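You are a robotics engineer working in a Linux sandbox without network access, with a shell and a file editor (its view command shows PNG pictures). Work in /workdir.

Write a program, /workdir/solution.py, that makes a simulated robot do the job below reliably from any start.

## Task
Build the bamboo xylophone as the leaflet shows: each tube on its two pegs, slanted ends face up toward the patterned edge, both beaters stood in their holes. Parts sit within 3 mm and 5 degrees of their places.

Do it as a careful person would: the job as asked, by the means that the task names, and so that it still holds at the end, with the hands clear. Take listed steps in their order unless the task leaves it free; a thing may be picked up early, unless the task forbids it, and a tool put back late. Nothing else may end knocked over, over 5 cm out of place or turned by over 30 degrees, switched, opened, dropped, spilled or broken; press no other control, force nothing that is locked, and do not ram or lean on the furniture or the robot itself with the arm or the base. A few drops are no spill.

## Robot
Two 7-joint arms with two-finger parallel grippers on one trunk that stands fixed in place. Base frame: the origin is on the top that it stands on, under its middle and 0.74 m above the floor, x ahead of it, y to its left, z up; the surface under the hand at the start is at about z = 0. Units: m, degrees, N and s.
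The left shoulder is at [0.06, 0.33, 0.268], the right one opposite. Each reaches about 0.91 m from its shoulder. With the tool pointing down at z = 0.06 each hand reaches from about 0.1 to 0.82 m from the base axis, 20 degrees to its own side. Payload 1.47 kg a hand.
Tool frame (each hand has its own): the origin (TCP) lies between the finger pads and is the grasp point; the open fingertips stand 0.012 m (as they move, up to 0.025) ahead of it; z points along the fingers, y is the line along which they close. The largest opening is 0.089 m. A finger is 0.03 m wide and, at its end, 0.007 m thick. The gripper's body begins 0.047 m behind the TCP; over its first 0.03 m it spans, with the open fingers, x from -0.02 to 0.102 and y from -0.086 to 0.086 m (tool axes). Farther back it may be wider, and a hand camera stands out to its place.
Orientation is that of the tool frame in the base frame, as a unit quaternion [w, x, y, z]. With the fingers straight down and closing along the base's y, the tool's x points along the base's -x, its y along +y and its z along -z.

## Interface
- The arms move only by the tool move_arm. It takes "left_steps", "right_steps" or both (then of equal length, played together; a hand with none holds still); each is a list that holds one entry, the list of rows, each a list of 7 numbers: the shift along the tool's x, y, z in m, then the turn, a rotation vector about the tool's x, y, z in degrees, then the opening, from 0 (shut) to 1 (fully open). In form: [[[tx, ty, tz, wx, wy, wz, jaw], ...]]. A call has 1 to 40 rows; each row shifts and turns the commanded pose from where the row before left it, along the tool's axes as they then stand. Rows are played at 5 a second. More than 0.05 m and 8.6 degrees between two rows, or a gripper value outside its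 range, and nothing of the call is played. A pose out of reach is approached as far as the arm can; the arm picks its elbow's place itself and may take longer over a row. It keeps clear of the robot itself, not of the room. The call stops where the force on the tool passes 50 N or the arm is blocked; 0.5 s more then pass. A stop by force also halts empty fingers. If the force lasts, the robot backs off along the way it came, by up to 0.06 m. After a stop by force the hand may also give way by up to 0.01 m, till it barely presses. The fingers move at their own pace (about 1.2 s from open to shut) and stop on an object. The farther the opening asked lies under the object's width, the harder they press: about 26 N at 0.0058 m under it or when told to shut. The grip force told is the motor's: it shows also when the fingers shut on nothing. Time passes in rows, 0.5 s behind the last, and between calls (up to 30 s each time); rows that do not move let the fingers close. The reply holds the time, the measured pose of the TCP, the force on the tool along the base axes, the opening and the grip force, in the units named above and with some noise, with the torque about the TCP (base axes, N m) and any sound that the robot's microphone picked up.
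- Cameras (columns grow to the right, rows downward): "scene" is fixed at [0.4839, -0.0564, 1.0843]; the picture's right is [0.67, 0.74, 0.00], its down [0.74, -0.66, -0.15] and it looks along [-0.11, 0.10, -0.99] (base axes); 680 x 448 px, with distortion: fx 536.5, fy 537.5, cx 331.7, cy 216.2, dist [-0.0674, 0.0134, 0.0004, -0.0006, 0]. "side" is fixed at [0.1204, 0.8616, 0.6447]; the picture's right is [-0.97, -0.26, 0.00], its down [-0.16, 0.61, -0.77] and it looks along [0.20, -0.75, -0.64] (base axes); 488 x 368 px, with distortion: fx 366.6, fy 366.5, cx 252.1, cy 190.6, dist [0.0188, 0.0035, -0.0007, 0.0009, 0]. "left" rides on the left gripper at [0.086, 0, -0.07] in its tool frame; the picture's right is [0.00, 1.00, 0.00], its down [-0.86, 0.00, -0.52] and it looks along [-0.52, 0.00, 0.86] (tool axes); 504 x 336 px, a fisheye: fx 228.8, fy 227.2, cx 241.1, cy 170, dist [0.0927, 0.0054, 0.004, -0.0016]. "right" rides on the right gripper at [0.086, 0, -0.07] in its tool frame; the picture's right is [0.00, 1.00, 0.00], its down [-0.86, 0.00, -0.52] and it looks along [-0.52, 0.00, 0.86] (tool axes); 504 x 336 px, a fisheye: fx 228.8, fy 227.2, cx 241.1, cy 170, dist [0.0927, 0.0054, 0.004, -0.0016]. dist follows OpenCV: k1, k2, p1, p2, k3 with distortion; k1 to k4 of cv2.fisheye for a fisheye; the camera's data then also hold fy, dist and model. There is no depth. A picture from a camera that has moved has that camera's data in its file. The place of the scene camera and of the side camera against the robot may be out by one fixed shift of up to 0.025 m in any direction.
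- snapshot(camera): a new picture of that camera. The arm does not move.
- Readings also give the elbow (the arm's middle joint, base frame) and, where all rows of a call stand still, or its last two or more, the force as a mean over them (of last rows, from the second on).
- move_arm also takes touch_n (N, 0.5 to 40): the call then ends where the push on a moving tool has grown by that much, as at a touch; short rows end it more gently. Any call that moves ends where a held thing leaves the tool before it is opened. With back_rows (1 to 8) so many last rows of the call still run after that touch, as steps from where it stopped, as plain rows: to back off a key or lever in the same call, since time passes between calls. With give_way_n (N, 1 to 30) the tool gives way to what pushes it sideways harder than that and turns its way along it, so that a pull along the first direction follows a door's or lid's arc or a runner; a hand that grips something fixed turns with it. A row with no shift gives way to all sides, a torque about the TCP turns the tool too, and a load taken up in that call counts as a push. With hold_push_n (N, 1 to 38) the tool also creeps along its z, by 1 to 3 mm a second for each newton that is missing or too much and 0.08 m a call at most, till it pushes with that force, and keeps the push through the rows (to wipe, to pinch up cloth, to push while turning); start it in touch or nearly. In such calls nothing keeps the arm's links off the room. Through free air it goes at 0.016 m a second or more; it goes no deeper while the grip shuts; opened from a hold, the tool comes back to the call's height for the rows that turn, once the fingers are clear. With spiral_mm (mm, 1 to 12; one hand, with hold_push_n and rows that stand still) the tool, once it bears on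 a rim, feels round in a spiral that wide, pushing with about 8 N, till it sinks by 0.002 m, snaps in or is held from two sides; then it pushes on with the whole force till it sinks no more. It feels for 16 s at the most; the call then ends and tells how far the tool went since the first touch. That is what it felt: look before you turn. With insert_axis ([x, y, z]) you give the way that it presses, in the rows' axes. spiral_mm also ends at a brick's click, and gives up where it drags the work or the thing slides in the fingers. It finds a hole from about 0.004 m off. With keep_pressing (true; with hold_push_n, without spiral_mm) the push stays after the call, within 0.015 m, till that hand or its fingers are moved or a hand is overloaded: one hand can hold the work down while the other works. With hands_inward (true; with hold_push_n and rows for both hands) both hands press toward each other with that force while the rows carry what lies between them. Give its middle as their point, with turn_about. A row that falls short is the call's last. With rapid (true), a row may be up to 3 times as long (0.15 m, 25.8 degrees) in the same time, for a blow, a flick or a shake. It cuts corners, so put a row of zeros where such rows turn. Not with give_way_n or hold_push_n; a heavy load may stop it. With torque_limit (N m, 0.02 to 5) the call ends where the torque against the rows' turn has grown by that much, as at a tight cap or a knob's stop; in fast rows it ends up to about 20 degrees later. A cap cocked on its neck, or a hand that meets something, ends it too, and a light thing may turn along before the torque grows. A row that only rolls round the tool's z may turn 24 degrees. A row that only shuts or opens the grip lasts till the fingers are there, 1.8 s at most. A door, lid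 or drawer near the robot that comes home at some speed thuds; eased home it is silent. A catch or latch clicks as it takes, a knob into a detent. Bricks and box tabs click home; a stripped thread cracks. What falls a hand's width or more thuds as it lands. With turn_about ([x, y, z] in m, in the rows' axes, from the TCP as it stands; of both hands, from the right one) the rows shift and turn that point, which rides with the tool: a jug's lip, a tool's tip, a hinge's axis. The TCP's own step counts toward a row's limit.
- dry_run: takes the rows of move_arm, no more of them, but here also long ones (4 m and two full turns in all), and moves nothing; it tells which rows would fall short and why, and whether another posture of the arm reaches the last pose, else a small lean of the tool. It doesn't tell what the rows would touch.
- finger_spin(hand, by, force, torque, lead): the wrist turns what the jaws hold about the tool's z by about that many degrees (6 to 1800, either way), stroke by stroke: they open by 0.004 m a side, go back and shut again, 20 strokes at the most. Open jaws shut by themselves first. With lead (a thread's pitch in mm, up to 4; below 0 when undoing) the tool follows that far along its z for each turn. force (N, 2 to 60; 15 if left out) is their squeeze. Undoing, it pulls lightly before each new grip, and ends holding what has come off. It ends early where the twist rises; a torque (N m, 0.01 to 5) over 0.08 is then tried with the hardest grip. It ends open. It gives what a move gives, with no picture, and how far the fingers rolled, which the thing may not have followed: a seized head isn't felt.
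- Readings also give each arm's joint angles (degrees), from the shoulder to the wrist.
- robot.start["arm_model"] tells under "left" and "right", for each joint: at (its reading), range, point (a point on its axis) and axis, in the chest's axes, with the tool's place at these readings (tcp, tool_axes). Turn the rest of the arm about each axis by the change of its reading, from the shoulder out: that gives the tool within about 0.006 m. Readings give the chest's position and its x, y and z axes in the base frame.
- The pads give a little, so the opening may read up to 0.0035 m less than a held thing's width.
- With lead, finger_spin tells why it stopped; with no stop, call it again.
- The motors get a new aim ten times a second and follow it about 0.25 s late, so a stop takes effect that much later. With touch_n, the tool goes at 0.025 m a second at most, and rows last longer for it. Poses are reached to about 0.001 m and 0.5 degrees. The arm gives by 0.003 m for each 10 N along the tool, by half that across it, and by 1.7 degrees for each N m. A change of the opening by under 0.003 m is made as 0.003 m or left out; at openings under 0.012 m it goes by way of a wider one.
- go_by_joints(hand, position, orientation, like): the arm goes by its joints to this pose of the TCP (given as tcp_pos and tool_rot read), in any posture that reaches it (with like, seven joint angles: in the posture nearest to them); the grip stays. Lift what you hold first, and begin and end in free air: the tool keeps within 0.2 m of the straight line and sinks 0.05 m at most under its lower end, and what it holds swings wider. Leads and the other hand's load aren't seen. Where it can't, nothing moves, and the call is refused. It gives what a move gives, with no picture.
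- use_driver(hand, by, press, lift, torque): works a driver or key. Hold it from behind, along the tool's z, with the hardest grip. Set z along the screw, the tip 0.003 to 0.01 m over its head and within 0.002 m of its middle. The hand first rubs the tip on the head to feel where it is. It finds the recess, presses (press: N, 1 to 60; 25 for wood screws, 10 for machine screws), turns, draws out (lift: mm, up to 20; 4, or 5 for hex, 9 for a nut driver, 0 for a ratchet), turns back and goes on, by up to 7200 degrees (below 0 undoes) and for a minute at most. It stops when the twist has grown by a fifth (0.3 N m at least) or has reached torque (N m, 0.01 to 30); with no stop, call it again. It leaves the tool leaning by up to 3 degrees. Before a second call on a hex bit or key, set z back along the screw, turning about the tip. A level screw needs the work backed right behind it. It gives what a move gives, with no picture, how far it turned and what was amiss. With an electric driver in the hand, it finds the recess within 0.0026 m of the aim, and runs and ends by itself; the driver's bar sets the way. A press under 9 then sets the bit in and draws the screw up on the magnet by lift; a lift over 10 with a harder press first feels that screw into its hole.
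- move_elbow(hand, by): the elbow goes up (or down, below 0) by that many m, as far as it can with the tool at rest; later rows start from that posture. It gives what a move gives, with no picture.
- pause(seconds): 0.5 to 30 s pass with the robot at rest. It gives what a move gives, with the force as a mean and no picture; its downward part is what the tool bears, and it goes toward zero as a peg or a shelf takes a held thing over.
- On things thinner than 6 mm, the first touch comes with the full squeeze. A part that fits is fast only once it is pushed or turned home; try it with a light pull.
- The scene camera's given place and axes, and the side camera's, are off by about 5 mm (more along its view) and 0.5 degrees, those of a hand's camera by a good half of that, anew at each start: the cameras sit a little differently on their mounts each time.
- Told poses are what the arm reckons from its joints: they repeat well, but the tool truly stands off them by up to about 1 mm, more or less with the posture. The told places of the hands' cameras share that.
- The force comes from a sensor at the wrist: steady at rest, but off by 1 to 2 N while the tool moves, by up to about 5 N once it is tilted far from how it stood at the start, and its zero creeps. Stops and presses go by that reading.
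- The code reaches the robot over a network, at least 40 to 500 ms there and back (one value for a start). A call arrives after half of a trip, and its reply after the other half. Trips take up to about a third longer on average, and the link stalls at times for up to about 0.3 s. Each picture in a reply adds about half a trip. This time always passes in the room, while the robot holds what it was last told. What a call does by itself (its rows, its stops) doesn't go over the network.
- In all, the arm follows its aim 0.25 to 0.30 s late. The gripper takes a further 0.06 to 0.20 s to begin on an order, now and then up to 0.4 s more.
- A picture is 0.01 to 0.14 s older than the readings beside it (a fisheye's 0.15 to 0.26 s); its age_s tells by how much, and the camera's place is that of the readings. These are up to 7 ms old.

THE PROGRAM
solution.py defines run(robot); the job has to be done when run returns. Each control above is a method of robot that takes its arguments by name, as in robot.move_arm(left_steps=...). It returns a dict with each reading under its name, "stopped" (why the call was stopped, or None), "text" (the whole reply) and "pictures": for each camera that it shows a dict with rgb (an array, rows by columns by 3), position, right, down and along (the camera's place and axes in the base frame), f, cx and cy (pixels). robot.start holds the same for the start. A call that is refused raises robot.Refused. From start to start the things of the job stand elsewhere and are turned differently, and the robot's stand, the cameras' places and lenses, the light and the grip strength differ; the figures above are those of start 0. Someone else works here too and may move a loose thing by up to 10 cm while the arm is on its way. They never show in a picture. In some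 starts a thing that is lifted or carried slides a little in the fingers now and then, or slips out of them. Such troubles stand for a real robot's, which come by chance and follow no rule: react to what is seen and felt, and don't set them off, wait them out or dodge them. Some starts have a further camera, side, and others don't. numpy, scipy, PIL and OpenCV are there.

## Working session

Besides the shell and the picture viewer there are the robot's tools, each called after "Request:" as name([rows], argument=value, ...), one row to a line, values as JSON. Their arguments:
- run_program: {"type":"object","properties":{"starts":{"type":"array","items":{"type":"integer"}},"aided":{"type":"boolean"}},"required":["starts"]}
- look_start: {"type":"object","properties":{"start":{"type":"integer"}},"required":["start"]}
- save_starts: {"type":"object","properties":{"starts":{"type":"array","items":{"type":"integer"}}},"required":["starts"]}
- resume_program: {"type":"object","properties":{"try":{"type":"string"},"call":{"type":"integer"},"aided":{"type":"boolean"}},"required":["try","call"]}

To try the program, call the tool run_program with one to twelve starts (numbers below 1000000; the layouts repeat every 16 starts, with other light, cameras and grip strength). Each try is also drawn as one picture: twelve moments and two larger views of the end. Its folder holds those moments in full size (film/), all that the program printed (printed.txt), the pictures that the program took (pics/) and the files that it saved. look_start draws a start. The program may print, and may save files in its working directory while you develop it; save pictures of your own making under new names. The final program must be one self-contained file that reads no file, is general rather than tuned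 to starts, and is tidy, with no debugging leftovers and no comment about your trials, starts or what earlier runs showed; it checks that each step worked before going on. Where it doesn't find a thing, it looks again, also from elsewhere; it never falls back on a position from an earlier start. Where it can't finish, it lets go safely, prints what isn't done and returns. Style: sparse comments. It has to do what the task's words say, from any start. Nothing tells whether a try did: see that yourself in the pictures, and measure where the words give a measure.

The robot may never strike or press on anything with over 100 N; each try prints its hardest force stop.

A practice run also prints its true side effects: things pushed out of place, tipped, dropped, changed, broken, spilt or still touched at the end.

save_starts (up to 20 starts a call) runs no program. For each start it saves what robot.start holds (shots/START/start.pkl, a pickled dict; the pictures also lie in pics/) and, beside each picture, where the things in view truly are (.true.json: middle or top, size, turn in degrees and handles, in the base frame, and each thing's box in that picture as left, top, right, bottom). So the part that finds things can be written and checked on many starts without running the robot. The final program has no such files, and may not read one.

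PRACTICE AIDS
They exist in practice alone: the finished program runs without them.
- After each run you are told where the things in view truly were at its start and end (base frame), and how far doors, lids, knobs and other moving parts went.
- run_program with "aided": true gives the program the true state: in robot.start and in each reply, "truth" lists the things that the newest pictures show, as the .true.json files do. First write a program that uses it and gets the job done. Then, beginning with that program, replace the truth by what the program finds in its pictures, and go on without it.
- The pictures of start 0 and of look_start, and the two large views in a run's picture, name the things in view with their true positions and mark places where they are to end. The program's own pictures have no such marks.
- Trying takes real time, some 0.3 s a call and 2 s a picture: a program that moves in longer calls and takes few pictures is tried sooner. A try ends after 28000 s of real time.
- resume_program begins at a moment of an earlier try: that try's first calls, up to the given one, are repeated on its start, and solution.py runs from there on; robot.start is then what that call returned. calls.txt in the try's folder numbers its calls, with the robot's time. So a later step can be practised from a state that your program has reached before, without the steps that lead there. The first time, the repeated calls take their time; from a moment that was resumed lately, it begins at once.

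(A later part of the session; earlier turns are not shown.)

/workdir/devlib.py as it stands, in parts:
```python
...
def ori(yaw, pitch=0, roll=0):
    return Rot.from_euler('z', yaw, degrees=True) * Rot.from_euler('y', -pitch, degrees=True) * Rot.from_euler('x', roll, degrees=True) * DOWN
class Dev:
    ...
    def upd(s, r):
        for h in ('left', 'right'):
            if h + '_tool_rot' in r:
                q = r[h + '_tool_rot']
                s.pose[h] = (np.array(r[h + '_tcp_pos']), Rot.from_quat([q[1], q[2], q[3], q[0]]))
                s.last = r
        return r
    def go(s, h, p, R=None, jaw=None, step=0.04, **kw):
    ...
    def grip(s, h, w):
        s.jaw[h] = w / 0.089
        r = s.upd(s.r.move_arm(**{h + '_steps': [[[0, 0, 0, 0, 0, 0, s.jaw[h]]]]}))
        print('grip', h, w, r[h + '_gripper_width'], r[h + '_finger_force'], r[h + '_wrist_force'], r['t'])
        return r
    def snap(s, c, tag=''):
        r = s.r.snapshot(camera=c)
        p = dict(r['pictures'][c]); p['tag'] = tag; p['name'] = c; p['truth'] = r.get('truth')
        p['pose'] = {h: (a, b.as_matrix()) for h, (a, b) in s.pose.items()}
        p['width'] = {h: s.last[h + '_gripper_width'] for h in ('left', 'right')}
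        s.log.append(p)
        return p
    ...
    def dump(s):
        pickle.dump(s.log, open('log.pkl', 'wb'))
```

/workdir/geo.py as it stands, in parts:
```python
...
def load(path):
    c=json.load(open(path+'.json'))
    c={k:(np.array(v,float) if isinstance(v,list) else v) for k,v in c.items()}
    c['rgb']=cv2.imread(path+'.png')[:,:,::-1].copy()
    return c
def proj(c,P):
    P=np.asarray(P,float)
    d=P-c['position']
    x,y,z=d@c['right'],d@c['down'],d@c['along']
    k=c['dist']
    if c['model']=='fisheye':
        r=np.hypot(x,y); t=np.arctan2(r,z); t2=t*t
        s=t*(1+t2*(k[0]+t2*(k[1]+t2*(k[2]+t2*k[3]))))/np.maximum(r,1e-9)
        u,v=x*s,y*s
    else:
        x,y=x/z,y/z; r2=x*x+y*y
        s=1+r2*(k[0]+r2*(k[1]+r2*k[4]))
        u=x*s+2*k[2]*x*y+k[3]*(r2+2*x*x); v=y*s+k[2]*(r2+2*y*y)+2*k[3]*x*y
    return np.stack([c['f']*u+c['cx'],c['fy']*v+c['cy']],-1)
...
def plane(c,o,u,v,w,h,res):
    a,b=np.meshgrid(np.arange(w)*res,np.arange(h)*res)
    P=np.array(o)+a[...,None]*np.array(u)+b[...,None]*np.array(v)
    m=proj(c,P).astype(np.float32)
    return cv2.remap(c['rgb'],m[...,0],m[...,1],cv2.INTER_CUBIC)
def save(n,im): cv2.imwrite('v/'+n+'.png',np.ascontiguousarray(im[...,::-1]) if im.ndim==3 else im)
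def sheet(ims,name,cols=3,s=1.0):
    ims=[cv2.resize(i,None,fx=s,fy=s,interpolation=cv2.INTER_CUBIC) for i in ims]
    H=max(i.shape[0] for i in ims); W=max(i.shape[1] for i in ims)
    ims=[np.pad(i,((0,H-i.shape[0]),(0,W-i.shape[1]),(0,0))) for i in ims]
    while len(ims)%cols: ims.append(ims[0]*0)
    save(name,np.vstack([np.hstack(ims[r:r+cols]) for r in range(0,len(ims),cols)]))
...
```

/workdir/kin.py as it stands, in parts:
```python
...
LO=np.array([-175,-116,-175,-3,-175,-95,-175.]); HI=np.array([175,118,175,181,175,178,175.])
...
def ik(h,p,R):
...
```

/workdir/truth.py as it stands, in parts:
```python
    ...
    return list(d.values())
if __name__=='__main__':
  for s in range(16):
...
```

Request:
run_program(starts=[5])

```text
start 5: the program ran to its end; ended at 66 s after 46 calls; force stops 0; side effects: none; picture: runs/004_start5/film.png
truly, at the start (base frame, m): xylophone board middle [0.434, -0.011, 0.009], turned 174.0 degrees; trestle middle [0.311, -0.285, 0.07], turned -111.0 degrees; beater middle [0.357, -0.17, 0.063], turned -111.0 degrees; trestle middle [0.356, -0.303, 0.07], turned -111.0 degrees; beater middle [0.402, -0.187, 0.063], turned -111.0 degrees; pink banded bamboo tube middle [0.29, 0.327, 0.009], turned -98.0 degrees; purple banded bamboo tube middle [0.105, -0.234, 0.009], turned -71.0 degrees; blue banded bamboo tube middle [0.328, 0.221, 0.009], turned -91.0 degrees; teal banded bamboo tube middle [0.274, 0.45, 0.009], turned -102.0 degrees; green banded bamboo tube middle [0.128, -0.029, 0.009], turned 138.0 degrees; yellow banded bamboo tube middle [0.237, 0.16, 0.009], turned -107.0 degrees; orange banded bamboo tube middle [0.311, 0.391, 0.009], turned -90.0 degrees; red banded bamboo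 tube middle [0.335, 0.277, 0.009], turned -90.0 degrees; trestle stand middle [0.339, -0.281, 0.009], turned -111.0 degrees; lantern leaflet middle [0.551, -0.38, 0.133], turned 90.0 degrees; xylophone leaflet middle [0.553, 0.374, 0.133], turned -92.0 degrees
truly, at the end (base frame, m): xylophone board middle [0.434, -0.011, 0.009], turned 174.0 degrees; trestle middle [0.311, -0.285, 0.07], turned -111.0 degrees; beater middle [0.357, -0.17, 0.063], turned -111.0 degrees; trestle middle [0.356, -0.303, 0.07], turned -111.0 degrees; beater middle [0.402, -0.187, 0.063], turned -111.0 degrees; pink banded bamboo tube middle [0.29, 0.327, 0.009], turned -98.0 degrees; purple banded bamboo tube middle [0.105, -0.234, 0.009], turned -71.0 degrees; blue banded bamboo tube middle [0.328, 0.221, 0.009], turned -91.0 degrees; teal banded bamboo tube middle [0.274, 0.45, 0.009], turned -102.0 degrees; green banded bamboo tube middle [0.128, -0.029, 0.009], turned 138.0 degrees; yellow banded bamboo tube middle [0.237, 0.16, 0.009], turned -107.0 degrees; orange banded bamboo tube middle [0.311, 0.391, 0.009], turned -90.0 degrees; red banded bamboo tube middle [0.335, 0.277, 0.009], turned -90.0 degrees; trestle stand middle [0.339, -0.281, 0.009], turned -111.0 degrees; xylophone leaflet middle [0.553, 0.374, 0.133], turned -92.0 degrees; lantern leaflet middle [0.551, -0.38, 0.133], turned 90.0 degrees
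61.0, -42.0, -62.0], [56.0, -80.0, -63.0, 170.0, 118.0, -85.0, 2.0]]
refused right [0.172, -0.442, 0.2] [ 40. -52. -57. 166. 131. -61. -18.] it found no way there; nothing moved
dry right [ 0.172 -0.442  0.026] right hand would fall short: row 1, 2 (row 1: the arm would meet the robot's body; short by 0.0 m and 11.0 degrees; no clear posture reaches the last pose from here; it does with the tool turned by [0.0, 15.0, 0.0] degrees about the base axes)
198 [[-172.0, 111.0, 118.0, 178.0, -62.0, 112.0, -174.0], [65.0, 36.0, -131.0, 163.0, -144.0, -49.0, -98.0], [-170.0, 27.0, 140.0, 161.0, 155.0, -44.0, -8.0], [-100.0, -115.0, 63.0, 178.0, 64.0, 116.0, 82.0], [-111.0, -34.0, 47.0, 162.0, -146.0, -47.0, -94.0], [5.0, -26.0, -37.0, 161.0, 157.0, -43.0, -12.0]]
refused right [0.172, -0.442, 0.2] [-131.  -54.   57.  166. -130.  -62. -118.] it found no way there; nothing moved
dry right [ 0.172 -0.442  0.026] right hand would fall short: row 1, 2 (row 1: the arm would meet the robot's body; short by 0.0 m and 56.0 degrees; another posture of the arm reaches the last pose)
194 [[97.0, 92.0, -128.0, 181.0, 52.0, 91.0, -174.0], [70.0, 33.0, -134.0, 162.0, -148.0, -47.0, -2.0], [-166.0, 29.0, 138.0, 161.0, 152.0, -45.0, 86.0], [-2.0, -97.0, -56.0, 180.0, -56.0, 97.0, -92.0], [-111.0, -34.0, 47.0, 162.0, -146.0, -47.0, -4.0], [3.0, -25.0, -35.0, 160.0, 159.0, -42.0, 76.0], [58.0, -86.0, -64.0, 171.0, 117.0, -90.0, 140.0]]
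refused right [0.172, -0.442, 0.2] [-131.  -54.   57.  166. -130.  -62.  -28.] it found no way there; nothing moved
dry right [ 0.172 -0.442  0.026] right hand would fall short: row 1, 2 (row 1: the arm would meet the robot's body; short by 0.0 m and 55.0 degrees; another posture of the arm reaches the last pose)
196 [[79.0, 117.0, -117.0, 178.0, 64.0, 118.0, -144.0], [58.0, 43.0, -127.0, 164.0, -137.0, -54.0, 28.0], [162.0, 20.0, 159.0, 159.0, 169.0, -40.0, 106.0], [-96.0, -109.0, 61.0, 178.0, 62.0, 110.0, -140.0], [-124.0, -45.0, 54.0, 165.0, -136.0, -55.0, 26.0], [-21.0, -20.0, -18.0, 159.0, 170.0, -40.0, 104.0], [45.0, -59.0, -59.0, 167.0, 127.0, -66.0, 168.0]]
refused right [0.172, -0.442, 0.2] [-130.  -52.   57.  166. -131.  -61.   18.] it found no way there; nothing moved
dry right [ 0.172 -0.442  0.026] right hand would fall short: row 1, 2 (row 1: the arm would meet the robot's body; short by 0.0 m and 11.0 degrees; no clear posture reaches the last pose from here; it does with the tool turned by [11.0, 11.0, 0.0] degrees about the base axes)
```

```bash
cd /workdir; grep -v '^[0-9]' runs/004_start5/printed.txt | sed -e 's/hand would fall short//; s/of the arm reaches the last pose/OK/; s/degrees about the base axes//; s/\[[-0-9., ]*\] 0.0888 None//' | cut -c1-230 | head -40
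```

```text
go left [0.35 0.25 0.36] err [-0.1  0.7 -0.2] [-0.23  0.   -0.11] [36.9, -35.6, -14.7, 125.7, -8.3, 88.9, -155.1] 
go right [ 0.35 -0.25  0.36] err [-0.3 -0.1 -0.4] [ 0.   -0.34 -0.11] [71.6, -46.1, -34.3, 124.6, -24.3, 95.4, -136.1] 
jump left [0.3, 0.55, 0.38] [-41. -28.  -1. 119.  -0.  90. -42.] [-40.0, -28.6, -1.9, 118.8, -0.8, 89.6, -41.3] [-0.3  0.1  0.2] None 3.3
jump right [0.35, -0.15, 0.36] [ 32. -26.  -0. 120.  -0.  86.  32.] [31.0, -26.2, 0.7, 120.3, 0.2, 85.9, 31.7] [-0.2 -0.1 -0.1] None 4.5
go right [ 0.35  -0.15   0.361] err [-0.2 -0.2  0. ] [0. 0. 0.] [31.1, -26.2, 0.6, 120.2, 0.2, 86.0, 31.6] 
go right [0.4  0.   0.36] err [0.2 0.4 0.1] [0. 0. 0.] [34.4, -0.5, 9.8, 95.9, 0.0, 84.6, 44.1] 
go right [0.4  0.   0.15] err [-0.2  0.5  0.9] [0. 0. 0.] [33.9, 6.2, 10.6, 123.0, -1.6, 50.9, 45.4] 
go right [0.4  0.   0.15] err [-0.3  0.2 -0.3] [ 0.08 -0.08  0.  ] [28.4, 6.3, 16.1, 123.3, -2.3, 50.4, -44.1] 
go right [0.4  0.   0.15] err [-0.1  0.6 -0.4] [-0.23  0.11  0.11] [32.9, 6.5, 11.6, 122.8, -1.8, 51.0, 45.5] 
go right [0.4  0.   0.15] err [ 0.   0.3 -0.5] [ 0.4   0.08 -0.08] [36.9, 6.2, 7.3, 123.3, -0.6, 50.4, 134.6] 
go right [0.4  0.   0.15] err [-0.1  0.3 -0.5] [-0.34 -0.11  0.  ] [31.8, 6.5, 12.7, 122.9, -2.2, 50.9, 45.8] 
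go right [ 0.35 -0.1   0.3 ] err [ 0.  -0.2 -0.7] [ 0.23 -0.11 -0.11] [32.6, -21.3, 5.0, 126.3, 1.7, 74.9, 36.9] 
go right [ 0.3  -0.33  0.3 ] err [ 0.2 -0.3  0.2] [0.11 0.11 0.  ] [22.0, -50.4, -14.3, 143.4, -11.0, 86.1, 13.6] 
go right [ 0.3 -0.5  0.3] err [0.5 0.  1.3] [-0.23  0.11 -0.11] [17.0, -48.4, -35.4, 135.6, -25.9, 87.3, -6.8] 
dry right [ 0.228 -0.498  0.026] every row is in reach
dry right [ 0.228 -0.498  0.026] every row is in reach
dry right [ 0.2   -0.47   0.026] every row is in reach
dry right [ 0.2   -0.47   0.026] every row is in reach
dry right [ 0.179 -0.449  0.026] right : row 2 (row 2: joint 2, 4 at its end (1 is at the shoulder); short by 0.026 m and 0.0 degrees; another posture OK)
dry right [ 0.179 -0.449  0.026] right : row 2 (row 2: joint 2, 4 at its end (1 is at the shoulder); short by 0.026 m and 0.0 degrees; another posture OK)
dry right [ 0.165 -0.435  0.026] right : row 2 (row 2: joint 2, 4 at its end (1 is at the shoulder); short by 0.059 m and 0.0 degrees; another posture OK)
dry right [ 0.165 -0.435  0.026] right : row 2 (row 2: the arm would meet the robot's body; short by 0.212 m and 0.0 degrees; no clear posture reaches the last pose from here; it does with the tool turned by [0.0, 15.0, 0.0] )
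jump right [0.25, -0.6, 0.38] [-52. -28.  -2. 118.  -1.  90. -24.] [-50.7, -27.5, -2.9, 117.8, -1.3, 89.7, -23.3] [0.7 0.2 0.3] None 6.1
go left [0.35 0.25 0.36] err [-0.7 -0.6 -0.5] [0.11 0.   0.  ] [-29.9, -41.5, 29.2, 125.0, 18.7, 92.5, -6.2] 
go left [ 0.3  -0.05  0.25] err [-0.9 -0.1  1.5] [-0.15 -0.07 -0.39] [-27.6, -26.3, 74.6, 117.2, 26.8, 72.1, -3.9] 
dry left [ 0.105 -0.234  0.026] left : row 1, 2 (row 1: the arm would meet the other arm; short by 0.128 m and 58.0 degrees; no clear posture reaches the last pose from here)
dry left [ 0.105 -0.234  0.026] left : row 1, 2 (row 1: the arm would meet the other arm; short by 0.103 m and 23.0 degrees; no clear posture reaches the last pose from here)
dry left [ 0.22  -0.31   0.026] left : row 1, 2 (row 1: the arm would meet the other arm; short by 0.096 m and 18.0 degrees; no clear posture reaches the last pose from here; it does with the tool turned by [-11.0, 11.0, 0.0] )
dry left [ 0.11  -0.17   0.026] left : row 1, 2 (row 1: the arm would meet the other arm; short by 0.054 m and 12.0 degrees; no clear posture reaches the last pose from here; it does with the tool turned by [-11.0, -11.0, 0.0] )
dry left [0.12  0.01  0.026] every row is in reach
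dry left [ 0.07  -0.15   0.026] left : row 1, 2 (row 1: the arm would meet the other arm; short by 0.074 m and 14.0 degrees; another posture OK)
dry left [ 0.22  -0.31   0.026] left : row 2 (row 2: the arm would meet the other arm; short by 0.186 m and 0.0 degrees; no clear posture reaches the last pose from here; it does with the tool turned by [-15.0, 0.0, 0.0] )
dry left [ 0.11  -0.17   0.026] left : row 1, 2 (row 1: the arm would meet the other arm; short by 0.074 m and 13.0 degrees; another posture OK)
dry left [0.12  0.01  0.026] every row is in reach
dry left [ 0.07  -0.15   0.026] left : row 1, 2 (row 1: the arm would meet the other arm; short by 0.078 m and 13.0 degrees; another posture OK)
go left [0.35 0.25 0.36] err [-0.9  1.4 -0.8] [-0.34  0.11  0.34] [-29.6, -41.3, 28.5, 125.1, 18.8, 92.6, -6.2] 
jump right [0.172, -0.442, 0.2] [ 41. -54. -57. 166. 130. -62. -62.] [38.1, -57.9, -41.7, 154.7, 144.8, -78.0, -68.9] [0.2 0.4 0.5] None 4.7
dry right [ 0.172 -0.442  0.026] every row is in reach
refused right [0.172, -0.442, 0.2] [ 40. -52. -57. 166. 131. -61. -18.] it found no way there; nothing moved
dry right [ 0.172 -0.442  0.026] right : row 1, 2 (row 1: the arm would meet the robot's body; short by 0.0 m and 11.0 degrees; no clear posture reaches the last pose from here; it does with the tool turned by [0.0, 15.0, 0.0] )
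```

```bash
cd /workdir
cat > fit0.py <<'E'
import numpy as np, cv2, pickle
from scipy.spatial.transform import Rotation as Rot
from geo import proj, save, sheet, gam
def unit(v): return v/np.linalg.norm(v,axis=-1,keepdims=True)
def T(p=(0,0,0),R=np.eye(3)):
    M=np.eye(4); M[:3,:3]=R; M[:3,3]=p; return M
def rz(d): return Rot.from_euler('z',d,degrees=True).as_matrix()
def ap(M,P): return np.asarray(P)@M[:3,:3].T+M[:3,3]
class View:
    def __init__(s,p):
        s.p=dict(p); s.tool=T(*p['pose'][p['name']])
        s.told=T(p['position'],Rot.from_matrix(np.array([p['right'],p['down'],p['along']]).T).as_matrix())
        s.setcam(np.eye(4))
        im=cv2.GaussianBlur(p['rgb'].astype(np.float32),(0,0),0.6)
        r,g,b=im.transpose(2,0,1)
        s.F={'dark':-(r+g+b)/3,'beige':g-b,'red':r-g}
    def setcam(s,fix):
        s.cam=s.told@fix
        s.p.update(position=s.cam[:3,3],right=s.cam[:3,0],down=s.cam[:3,1],along=s.cam[:3,2])
    def samp(s,f,P):
        m=proj(s.p,P).astype(np.float32)
        return cv2.remap(s.F[f],m[...,0],m[...,1],cv2.INTER_CUBIC,borderValue=np.nan)
    def edges(s,f,P,Tn,N,w,thr):
        C=s.cam[:3,3]; d=P-C; px=np.linalg.norm(d,axis=1)/s.p['f']
        n=unit(np.cross(Tn,d)); n*=np.sign((n*N).sum(1))[:,None]
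        o=np.arange(-w-1,w+1.01,0.25)
        pr=s.samp(f,P[:,None]+(o[None,:,None]*px[:,None,None])*n[:,None])
        g=pr[:,:-8]-pr[:,8:]; o=o[4:-4]
        g=np.nan_to_num(g,nan=-1e3)
        k=np.clip(np.argmax(g,1),1,len(o)-2); i=np.arange(len(P))
        a,b,c=g[i,k-1],g[i,k],g[i,k+1]
        ok=(b>thr)&(b>=a)&(b>=c)&(a>-999)&(c>-999)
        off=o[k]+0.25*0.5*(a-c)/np.minimum(a-2*b+c,-1e-6)
        return P[ok],n[ok],off[ok],px[ok],ok
def circle(c,r,n=16):
    a=np.arange(n)*2*np.pi/n; N=np.stack([np.cos(a),np.sin(a),0*a],1)
    return np.array(c)+r*N,np.stack([-N[:,1],N[:,0],0*a],1),N
def line(a,b,N,n):
    a,b=np.array(a),np.array(b); t=(np.arange(n)+.5)[:,None]/n
    return a+t*(b-a),np.tile(unit(b-a),(n,1)),np.tile(N,(n,1))
def cat(L): return [np.vstack(x) for x in zip(*L)]
HOLES=[(-.07,.03146,.0045),(-.07,-.03146,.0045),(.07,.048,.0045),(.07,-.048,.0045),(-.128,.025,.0036),(-.128,-.025,.0036)]
def board_obs(v,M,w):
    out=[]
    C=ap(np.linalg.inv(M),v.cam[:3,3])
    for j,(x,y,r) in enumerate(HOLES):
        P,Tn,N=circle((x,y,.018),r)
        out.append((j,v.edges('dark',ap(M,P),Tn@M[:3,:3].T,N@M[:3,:3].T,w,6)))
    for j,(a,b,N) in enumerate([((-.14,-.07),(-.14,.07),(-1,0)),((.14,-.07),(.14,.07),(1,0)),((-.135,.075),(.135,.075),(0,1)),((-.135,-.075),(.135,-.075),(0,-1))]):
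        if np.dot(C[:2]-a,N)>0: continue
        P,Tn,N=line((*a,.018),(*b,.018),(*N,0),24)
        out.append((6+j,v.edges('dark',ap(M,P),Tn@M[:3,:3].T,N@M[:3,:3].T,w,10)))
    return out
def step(M,x,c):
    R=Rot.from_rotvec(x[3:6]).as_matrix()
    return T(c+x[:3]-R@c,R)@M
def robust(A,b,prior,sc=0.5):
    x=np.zeros(A.shape[1])
    for s in (4,2,1,sc,sc):
        r=b-A@x; W=1/(1+(r/s)**2)**2/0.3**2
        x=np.linalg.solve(A.T@(A*W[:,None])+np.diag(1/np.array(prior)**2),A.T@(W*b))
    return x,b-A@x
if __name__=='__main__':
    np.set_printoptions(precision=2,suppress=True,linewidth=150)
    L=pickle.load(open('runs/003_start5/log.pkl','rb'))
    V=[View(L[i]) for i in (0,1,2,3,4,7,8,10)]
    Ms=[]
    for v in V:
        M=T([0.434,-0.011,0],rz(174))
        for w in (7,4,2,2):
            O=board_obs(v,M,w); P,n,off,px=[np.concatenate([o[1][k] for o in O]) for k in range(4)]
            ishole=np.concatenate([np.full(len(o[1][0]),o[0]<6) for o in O])
            c=M[:3,3]
            A=np.hstack([n/px[:,None],np.cross(P-c,n)/px[:,None],ishole[:,None],~ishole[:,None]])
            x,r=robust(A,off,[.01]*3+[.03]*3+[1,1]); M=step(M,x,c)
        print(M[:3,3]*1000,Rot.from_matrix(M[:3,:3]).as_euler('zyx',degrees=True),x[6:],len(r),np.median(abs(r)).round(2))
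        Ms.append(M)
    from scipy.optimize import least_squares
    def res(x):
        fix=T(x[:3]/1000,Rot.from_rotvec(np.radians(x[3:6])).as_matrix()); B=T([x[6]/1000,x[7]/1000,0],rz(x[8])); out=[]
        for v,M in zip(V,Ms):
            Mb=v.told@fix@np.linalg.inv(v.told)@M
            out.append([*(Mb[:3,3]-B[:3,3])*1000,*Rot.from_matrix(Mb[:3,:3]@B[:3,:3].T).as_rotvec(degrees=True)*3])
        return np.ravel(out)
    s=least_squares(res,[0,0,0,0,0,0,434,-11,174]); print(s.x); print(res(s.x).reshape(-1,6)/[1,1,1,3,3,3])
    for j in range(10):
        d=[]
        for v,M in zip(V,Ms):
            for k,(P,n,off,px,ok) in board_obs(v,M,2):
                if k==j and len(P)>12:
                    nb=n@M[:3,:3]
                    if j<6: 
                        N=circle((0,0,0),1)[2][ok]
                        d.append(np.linalg.lstsq(np.c_[nb[:,:2],(nb*N).sum(1)],off*px*1000,rcond=None)[0])
                    else: d.append(np.median(off*px*1000))
        print(j,np.median(d,0),np.std(d,0))
    np.save('fix5r.npy',s.x)
E
python3 fit0.py
```

```text
[431.55 -11.99  -1.96] [173.58   0.44  -0.04] [-0.19  0.34] 166 0.09
[431.2  -11.87  -0.82] [173.66   0.28   0.02] [-0.17  0.41] 191 0.1
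[432.95 -13.16  -1.18] [173.66   0.34  -0.32] [-0.23  0.33] 168 0.11
[434.54 -12.91  -1.56] [173.69   0.19  -0.27] [-0.17  0.38] 163 0.08
[434.49 -13.01  -1.2 ] [173.67   0.18  -0.31] [-0.19  0.4 ] 159 0.09
[434.92 -12.72   0.35] [173.67   0.26  -0.36] [-0.06  0.34] 127 0.15
[434.69 -12.79  -0.31] [173.65   0.12  -0.16] [-0.01  0.42] 186 0.1
[434.63 -12.67  -0.03] [173.64   0.11  -0.1 ] [0.01 0.39] 187 0.1
[  1.32   0.86  -0.15  -0.31  -0.04  -0.09 433.62 -10.84 173.72]
[[ 0.1  -0.1  -0.54 -0.12  0.13 -0.09]
 [-0.12  0.09 -0.44 -0.03 -0.03  0.02]
 [ 0.11 -0.04  0.23 -0.16  0.06 -0.  ]
 [ 0.    0.26 -0.54  0.04  0.09  0.04]
 [-0.06  0.15 -0.24 -0.    0.09  0.02]
 [ 0.16 -0.06  0.94 -0.05  0.19  0.02]
 [-0.08 -0.22  0.19  0.15  0.06  0.  ]
 [-0.12 -0.09  0.48  0.21  0.05 -0.01]]
0 [ 0.05  0.08 -0.14] [0.05 0.05 0.16]
1 [-0.07 -0.14 -0.18] [0.06 0.06 0.17]
2 [-0.07  0.03 -0.22] [0.09 0.09 0.13]
3 [-0.07 -0.02 -0.16] [0.11 0.08 0.12]
4 [ 0.16  0.11 -0.31] [0.08 0.08 0.13]
5 [ 0.08 -0.21 -0.27] [0.16 0.04 0.12]
6 0.5880235214533706 0.06759103422411607
7 0.5647070307464599 0.11719421803807901
8 0.25317013378289416 0.10118647540791463
9 0.3721469371111159 0.0872031381348634
```

```bash
cd /workdir; cat > b1.py <<'E'
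from fit0 import *
from scipy.optimize import least_squares
np.set_printoptions(precision=2,suppress=True,linewidth=150)
L=pickle.load(open('runs/003_start5/log.pkl','rb'))
x=np.load('fix5r.npy'); mk=lambda x:T(x[:3]/1000,Rot.from_rotvec(np.radians(x[3:6])).as_matrix())
V=[View(L[i]) for i in (0,1,2,3,4,7,8,10)]
B=T([x[6]/1000,x[7]/1000,0],rz(x[8]))
obs=[]
for v in V:
    v.setcam(mk(x))
    for j,(P,n,off,px,ok) in board_obs(v,B,3):
        Q=P+n*(off*px)[:,None]
        obs.append((v,j,ap(np.linalg.inv(B),P),unit(n-unit(Q-v.cam[:3,3])*(unit(Q-v.cam[:3,3])*n).sum(1)[:,None])@v.cam[:3,:3],px))
def res(x):
    B=T(x[6:9]/1000,rz(x[9])); g=x[10:]/1000; out=[]
    for v,j,P,n,px in obs:
        P=P.copy(); sg=np.sign(P)
        if j<6:
            c=np.array([*HOLES[j][:2],.018]); P=c+(P-c)*(1+g[7+(j>3)]/HOLES[j][2])
            if j<2: P[:,0]-=g[0]; P[:,1]+=sg[:,1]*g[1]
            elif j<4: P[:,0]+=g[0]; P[:,1]+=sg[:,1]*g[2]
            else: P[:,0]-=g[3]; P[:,1]+=sg[:,1]*g[4]
        elif j<8: P[:,0]+=sg[:,0]*g[5]
        else: P[:,1]+=sg[:,1]*g[6]
        k=V.index(v); d=x[21+6*k:27+6*k]
        Pc=ap(np.linalg.inv(v.told@mk(x)@mk(d)),ap(B,P))
        out.append((Pc*n).sum(1)/px+x[19+(j>5)])
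    return np.concatenate(out+[x[21:]*np.tile([1,1,1,6,6,6],len(V))*0.6])
s=least_squares(res,np.r_[x[:8],0,x[8],np.zeros(11+6*len(V))],loss='cauchy',f_scale=0.3)
print(s.x[:10]); print('legx,y1,y6,bx,by,ex,ey,r,r,biases',s.x[10:21]); print(s.x[21:].reshape(-1,6)); print(np.median(abs(s.fun)))
np.save('fix5r2.npy',s.x)
E
python3 b1.py
```

```text
[  1.15   1.19   1.03  -0.21  -0.02  -0.11 433.51 -10.9    0.39 173.73]
legx,y1,y6,bx,by,ex,ey,r,r,biases [-0.55 -0.13 -0.28 -1.11 -0.02 -0.31 -0.15  0.21  0.21 -0.34 -0.02]
[[-0.07 -0.12  0.07 -0.12  0.02 -0.05]
 [-0.05  0.11 -0.19 -0.03 -0.01  0.03]
 [ 0.05 -0.03  0.37 -0.02  0.02  0.  ]
 [ 0.23  0.16 -0.14  0.   -0.02 -0.  ]
 [ 0.17  0.09  0.12 -0.01 -0.02 -0.01]
 [-0.08 -0.25  0.17  0.03 -0.02  0.01]
 [-0.1   0.08 -0.29  0.04  0.01  0.01]
 [-0.1  -0.07 -0.06  0.05  0.01  0.  ]]
0.08644945744894109
```

```bash
cd /workdir; sed -e 's/^        elif j<8:/            P[:,2]+=x[-1]\/1000\n        elif j<8:/' -e 's/x\[21:\]\*np.tile/x[21:-1]*np.tile/' -e 's/np.zeros(11+6/np.zeros(12+6/' -e 's/print(s.x\[21:\].reshape(-1,6))/print("holez",s.x[-1])/' b1.py > b2.py; python3 b2.py
python3 -c "
from fit0 import *
from geo import plane
L=pickle.load(open('runs/003_start5/log.pkl','rb'))
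x=np.load('fix5r2.npy'); mk=lambda x:T(x[:3]/1000,Rot.from_rotvec(np.radians(x[3:6])).as_matrix())
B=T(x[6:9]/1000,rz(x[9])); out=[]
for i in (7,8):
    v=View(L[i]); v.setcam(mk(x))
    for h in HOLES:
        im=plane(v.p,ap(B,[h[0]-.01,h[1]-.01,.018]),B[:3,0],B[:3,1],200,200,.0001)
        im=np.clip(im*2.,0,255).astype(np.uint8); cv2.circle(im,(100,100),int(h[2]*1e4),(0,255,0)); out.append(im)
sheet(out,'a',6)
"
```

```text
[  1.12   1.23   1.49  -0.17  -0.01  -0.12 433.46 -10.85  -0.28 173.75]
legx,y1,y6,bx,by,ex,ey,r,r,biases [-0.63 -0.18 -0.34 -1.28 -0.06 -0.37 -0.19  0.2   0.2  -0.34  0.1 ]
holez 0.410472449752079
0.08895075975019867
```

View /workdir/v/a.png

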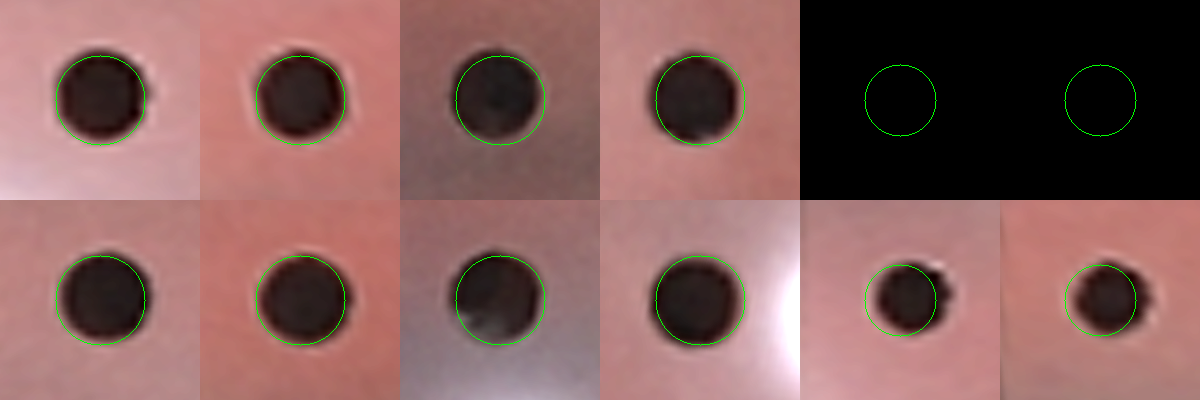

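```bash
cd /workdir; cat > b3.py <<'E'
from fit0 import *
import sys
np.set_printoptions(precision=2,suppress=True,linewidth=150)
L=pickle.load(open('runs/003_start5/log.pkl','rb'))
x=np.load('fix5r2.npy'); mk=lambda x:T(x[:3]/1000,Rot.from_rotvec(np.radians(x[3:6])).as_matrix())
def cyl(C,a,b,r,n):
    a,b=np.array(a),np.array(b); t=(np.arange(n)+.5)[:,None]/n; A=a+t*(b-a); u=unit(b-a)
    d=C-a; d=d-u*(d@u); D=np.linalg.norm(d); e1=d/D; e2=np.cross(u,e1); c=r/D; s=np.sqrt(1-c*c)
    return cat([(A+r*(c*e1+k*s*e2),np.tile(u,(n,1)),np.tile(c*e1+k*s*e2,(n,1))) for k in (1,-1)])
V=[View(L[i]) for i in (11,12,13,14,15,18,19)]
for v in V:
    v.setcam(mk(x)); r,g,b=cv2.GaussianBlur(v.p['rgb'].astype(np.float32),(0,0),.6).transpose(2,0,1); v.F['brown']=r-b; v.F['y']=g-b+0.5*g
for c in ([.3112,-.2855,0],[.356,-.303,0]):
  M=T(c,rz(-111)); est=[]
  for i in range(8):
    p=np.array([.028*(i-3.5),0,.077+.008*i]); rad=0.0022
    for it,w in enumerate((5,3,2,2)):
        A=[];b=[]
        for v in V[:5] if c[0]<.33 else V:
            C=v.cam[:3,3]; P0=ap(M,p)
            P,n,off,px,ok=v.edges('y',*cyl(C,P0-[0,0,.018],P0-[0,0,.006],rad,6),w,8)
            A.append(np.c_[n@M[:3,:3]*[1,1,0],np.ones(len(n)),px*1000]/px[:,None]); b.append(off)
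            d=unit(P0-C)
            if abs(d[2])<0.9:
                P,n,off,px,ok=v.edges('y',P0[None],unit(np.cross(d,[0,0,1]))[None],np.array([[0,0,1.]]),w,8)
                A.append(np.c_[n@M[:3,:3],np.zeros((len(n),2))]/px[:,None]); b.append(off)
        xx,r=robust(np.vstack(A),np.concatenate(b),[.01]*3+[.001,1e-9]); p+=xx[:3]; rad+=xx[3]
    est.append([*p*1000,rad*1000,len(r),np.median(abs(r))])
  est=np.array(est); print(est); print(np.polyfit(np.arange(8)-3.5,est[:,:3],1))
  A=[];b=[]
  for v in V[:5]:
    a,e=ap(M,[-.1,0,.073-.1*8/28]),ap(M,[.1,0,.073+.1*8/28])
    Q=cyl(v.cam[:3,3],a,e,.0058,40)
    P,n,off,px,ok=v.edges('red',*Q,3,4)
    A.append(np.c_[(n@M[:3,:3])[:,1:],np.ones(len(n))]/px[:,None]); b.append(off)
  print('rail dy dz dr',robust(np.vstack(A),np.concatenate(b),[.01]*3)[0]*1000)
for c in ([.357,-.17,.06],[.402,-.187,.06]):
    c=np.array(c); t=np.array([0,0,1.]); rad=.003
    for w in (6,4,2,2):
        A=[];b=[]
        for v in V[:5]:
            P,n,off,px,ok=v.edges('y',*cyl(v.cam[:3,3],c-.035*t,c+.04*t,rad,20),w,8)
            A.append(np.c_[n[:,:2],n[:,:2]*(P[:,2:]-c[2]),np.ones(len(n))]/px[:,None]); b.append(off)
        xx,r=robust(np.vstack(A),np.concatenate(b),[.01,.01,.1,.1,.001]); c[:2]+=xx[:2]; t[:2]+=xx[2:4]; rad+=xx[4]
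    print('beater',c*1000,np.degrees(t[:2]),rad*1000,len(r),np.median(abs(r)))
E
python3 b3.py
```

```text
[[-95.26   0.1   86.74   2.13  51.     0.3 ]
 [-68.48   0.21  84.17   1.79  37.     0.25]
 [-45.    -0.52  93.22   1.73  58.     0.16]
 [-15.89  -0.42 100.71   1.85  58.     0.13]
 [ 12.82  -0.34 109.59   1.68  55.     0.21]
 [ 40.68  -0.11 116.78   1.92  59.     0.13]
 [ 68.69  -0.1  124.85   2.1   50.     0.15]
 [ 99.81  -0.28 127.57   2.23  46.     0.14]]
[[ 27.82  -0.03   6.77]
 [ -0.33  -0.18 105.45]]
rail dy dz dr [-0.19  3.43 -0.11]
[[-101.31    0.6    88.15   -1.52   30.      0.28]
 [ -73.26   -0.12   86.06    1.71   64.      0.23]
 [ -44.38   -0.41   94.72    1.76   62.      0.25]
 [ -15.9    -0.51  102.2     1.82   73.      0.13]
 [  12.25   -0.39  109.02    1.92   77.      0.13]
 [  40.56   -0.14  117.4     1.96   80.      0.16]
 [  69.6     0.02  124.36    1.84   80.      0.24]
 [  97.44   -0.12  134.36    1.94   66.      0.19]]
[[ 28.44  -0.04   7.02]
 [ -1.87  -0.13 107.04]]
rail dy dz dr [-0.04  3.1  -0.02]
beater [ 356.64 -169.31   60.  ] [ 0.77 -1.02] -2.658781303894085 167 0.14278966049903818
beater [ 404.08 -185.63   60.  ] [6.38 0.93] -2.5569964110401373 99 0.21419949911387198
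```

```bash
cd /workdir; cat > b4.py <<'E'
exec(open('b3.py').read().split('V=[View')[0])
def draw(im,v,P,s,col=(0,255,0)):
    for u in proj(v.p,P): cv2.circle(im,tuple(np.round(((u+.5)*s-.5)*16).astype(int)),12,col,-1,cv2.LINE_AA,4)
out=[]
for i,box in ((15,(30,50,420,250)),(16,(0,50,390,250)),(13,(90,40,410,200))):
    v=View(L[i]); v.setcam(mk(x)); s=4 if i!=13 else 4.875
    im=cv2.resize(gam(v.p['rgb']),None,fx=s,fy=s,interpolation=cv2.INTER_CUBIC); C=v.cam[:3,3]
    M=T([.3118,-.2842,0],rz(-111.2))
    for k in range(8):
        p=ap(M,[.028*(k-3.5),0,.077+.008*k])
        draw(im,v,cyl(C,p-[0,0,.022],p-[0,0,.004],.002,4)[0],s); draw(im,v,p[None],s,(255,0,0)); draw(im,v,circle(p-[0,0,.022],.005,12)[0],s,(0,255,255))
    draw(im,v,cyl(C,ap(M,[-.107,0,.0745-.107*8/28]),ap(M,[.107,0,.0745+.107*8/28]),.0058,30)[0],s,(255,255,0))
    for u,z in ((-.07,.05),(.07,.09)):
        draw(im,v,cyl(C,ap(M,[u,0,.024]),ap(M,[u,0,z]),.0065,8)[0],s,(255,0,255)); draw(im,v,circle(ap(M,[u,0,.018]),.008,12)[0],s,(0,0,255))
    b=np.array([.3566,-.1693,.06]); t=np.array([.0134,-.018,1])
    draw(im,v,cyl(C,b-.04*t,b+.045*t,.003,12)[0],s)
    for z in (.046,.062): draw(im,v,circle(b+z*t,.008,12)[0],s,(0,255,255))
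    out.append(im[int(box[1]*s):int(box[3]*s),int(box[0]*s):int(box[2]*s)])
sheet(out[:2],'a',1)
E
python3 b4.py
```

```text
(no output)
```

View /workdir/v/a.png

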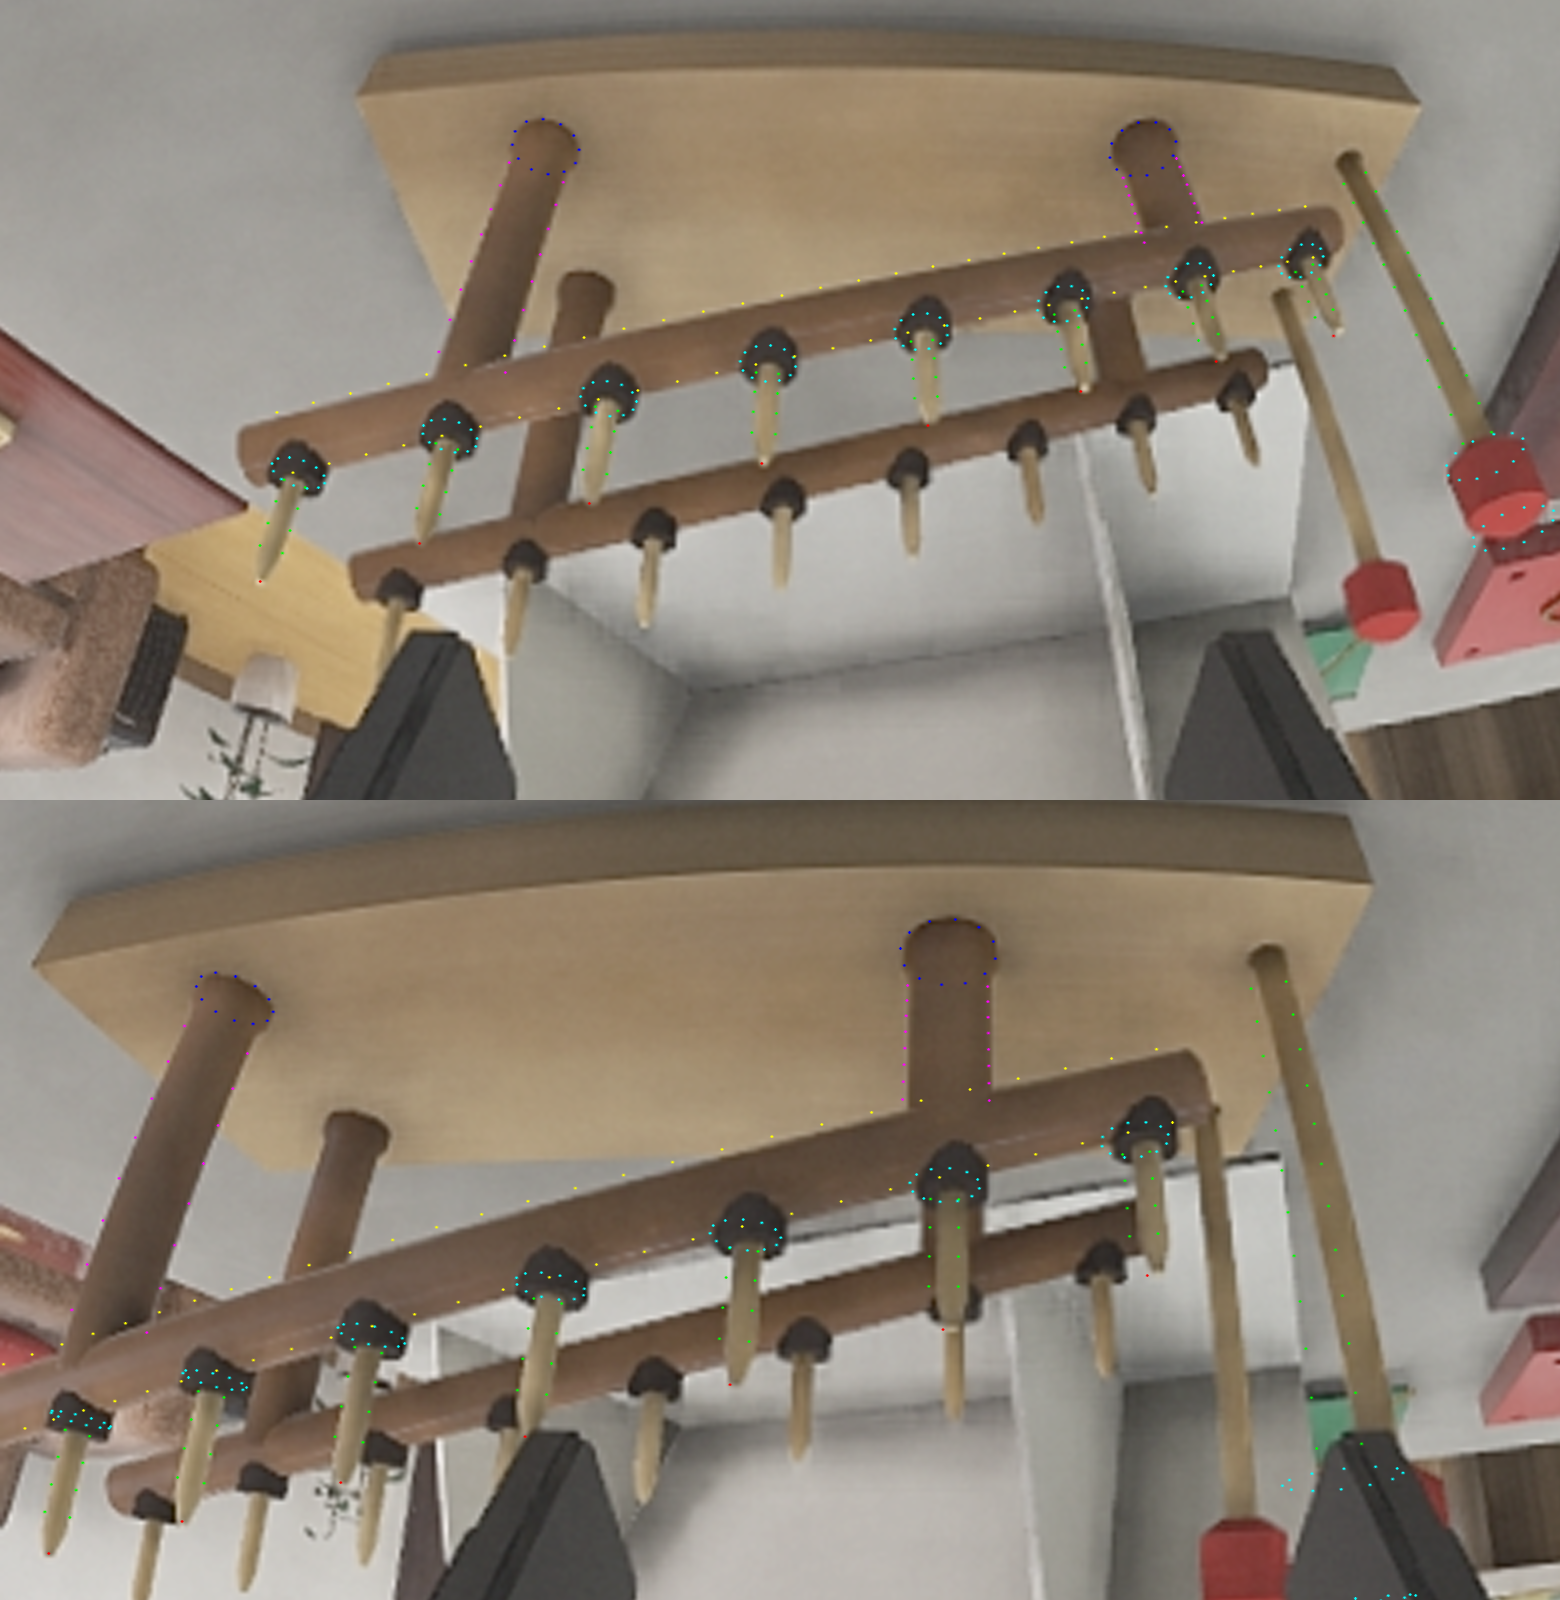

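```bash
cd /workdir
cat > t3.py <<'E'
def best(h, p, R):
    q = ik(h, np.array(p), R.as_matrix())
    m = np.minimum(q - LO, HI - q)
    c = (np.maximum(0, 25 - m) ** 2).sum(1) / 100 + (q[:, 2] / 60) ** 2 + (q[:, 4] / 60) ** 2
    return q[np.argmin(c)]
def run(robot):
    d = Dev(robot)
    def jump(h, p, R):
        q = best(h, p, R)
        x, y, z, w = R.as_quat()
        try:
            r = d.upd(robot.go_by_joints(hand=h, position=list(p), orientation=[w, x, y, z], like=[float(v) for v in q]))
            print('jump', h, np.round(p, 2), np.round(q), r[h + '_joint angles'], r['stopped'])
            return True
        except robot.Refused as e:
            print('refused', h, p, np.round(q), e)
    for h in ('left', 'right'):
        d.go(h, [*d.pose[h][0][:2], 0.40])
    def park(h):
        s = 1 if h == 'left' else -1
        return jump(h, [0.19, s * 0.81, 0.45], ori(180 + 75 * s))
    park('left')
    for h, s in (('right', -1), ('left', 1)):
        R = ori(90 * s, -31)
        for c in ([0.36, -0.1 * s, 0.48], [0.36, 0.15 * s, 0.48], [0.36, 0.42 * s, 0.48], [0.3, 0.68 * s, 0.48]):
            if jump(h, np.array(c) - R.apply([0.086, 0, -0.07]), R):
                d.upd(robot.pause(seconds=0.5))
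                d.snap(h, 'survey')
        park(h)
    d.dump()
    if abs(robot.start['left_tcp_pos'][0] - 0.3796) > 1e-3: return
    h = 'right'
    jump(h, [0.25, -0.1, 0.37], ori(200))
    P = np.array([0.24, -0.08, 0.06])
    d.go(h, P)
    def show(tag):
        print(tag, np.round((d.pose[h][0] - P) * 1000, 1), np.round(np.degrees((d.pose[h][1] * ori(200).inv()).as_rotvec()), 2), d.last[h + '_wrist_force'], d.last['t'])
    for k in range(2):
        d.upd(robot.pause(seconds=0.5)); show('pause')
    for k in range(3):
        d.go(h, P, ori(200))
    for dx in (0, 0.0003, 0.0003, 0.0003, -0.0003, -0.0003, -0.0003):
        d.upd(robot.move_arm(right_steps=[[[dx, 0, 0, 0, 0, 0, 1], [0, 0, 0, 0, 0, 0, 1]]])); show(dx)
    for w in (0, 0.018, 0.03, 0.05):
        d.grip(h, w)
        d.go(h, [0.24, -0.08, 0.032], ori(200))
        d.go(h, [0.24, -0.08, 0.01], ori(200), step=0.001, touch_n=2)
        d.upd(robot.pause(seconds=0.5)); show('touch')
        d.go(h, P, ori(200))
    print(d.last['text'][-300:])
E
cat devlib.py kin.py t3.py > solution.py
```

```text
(no output)
```

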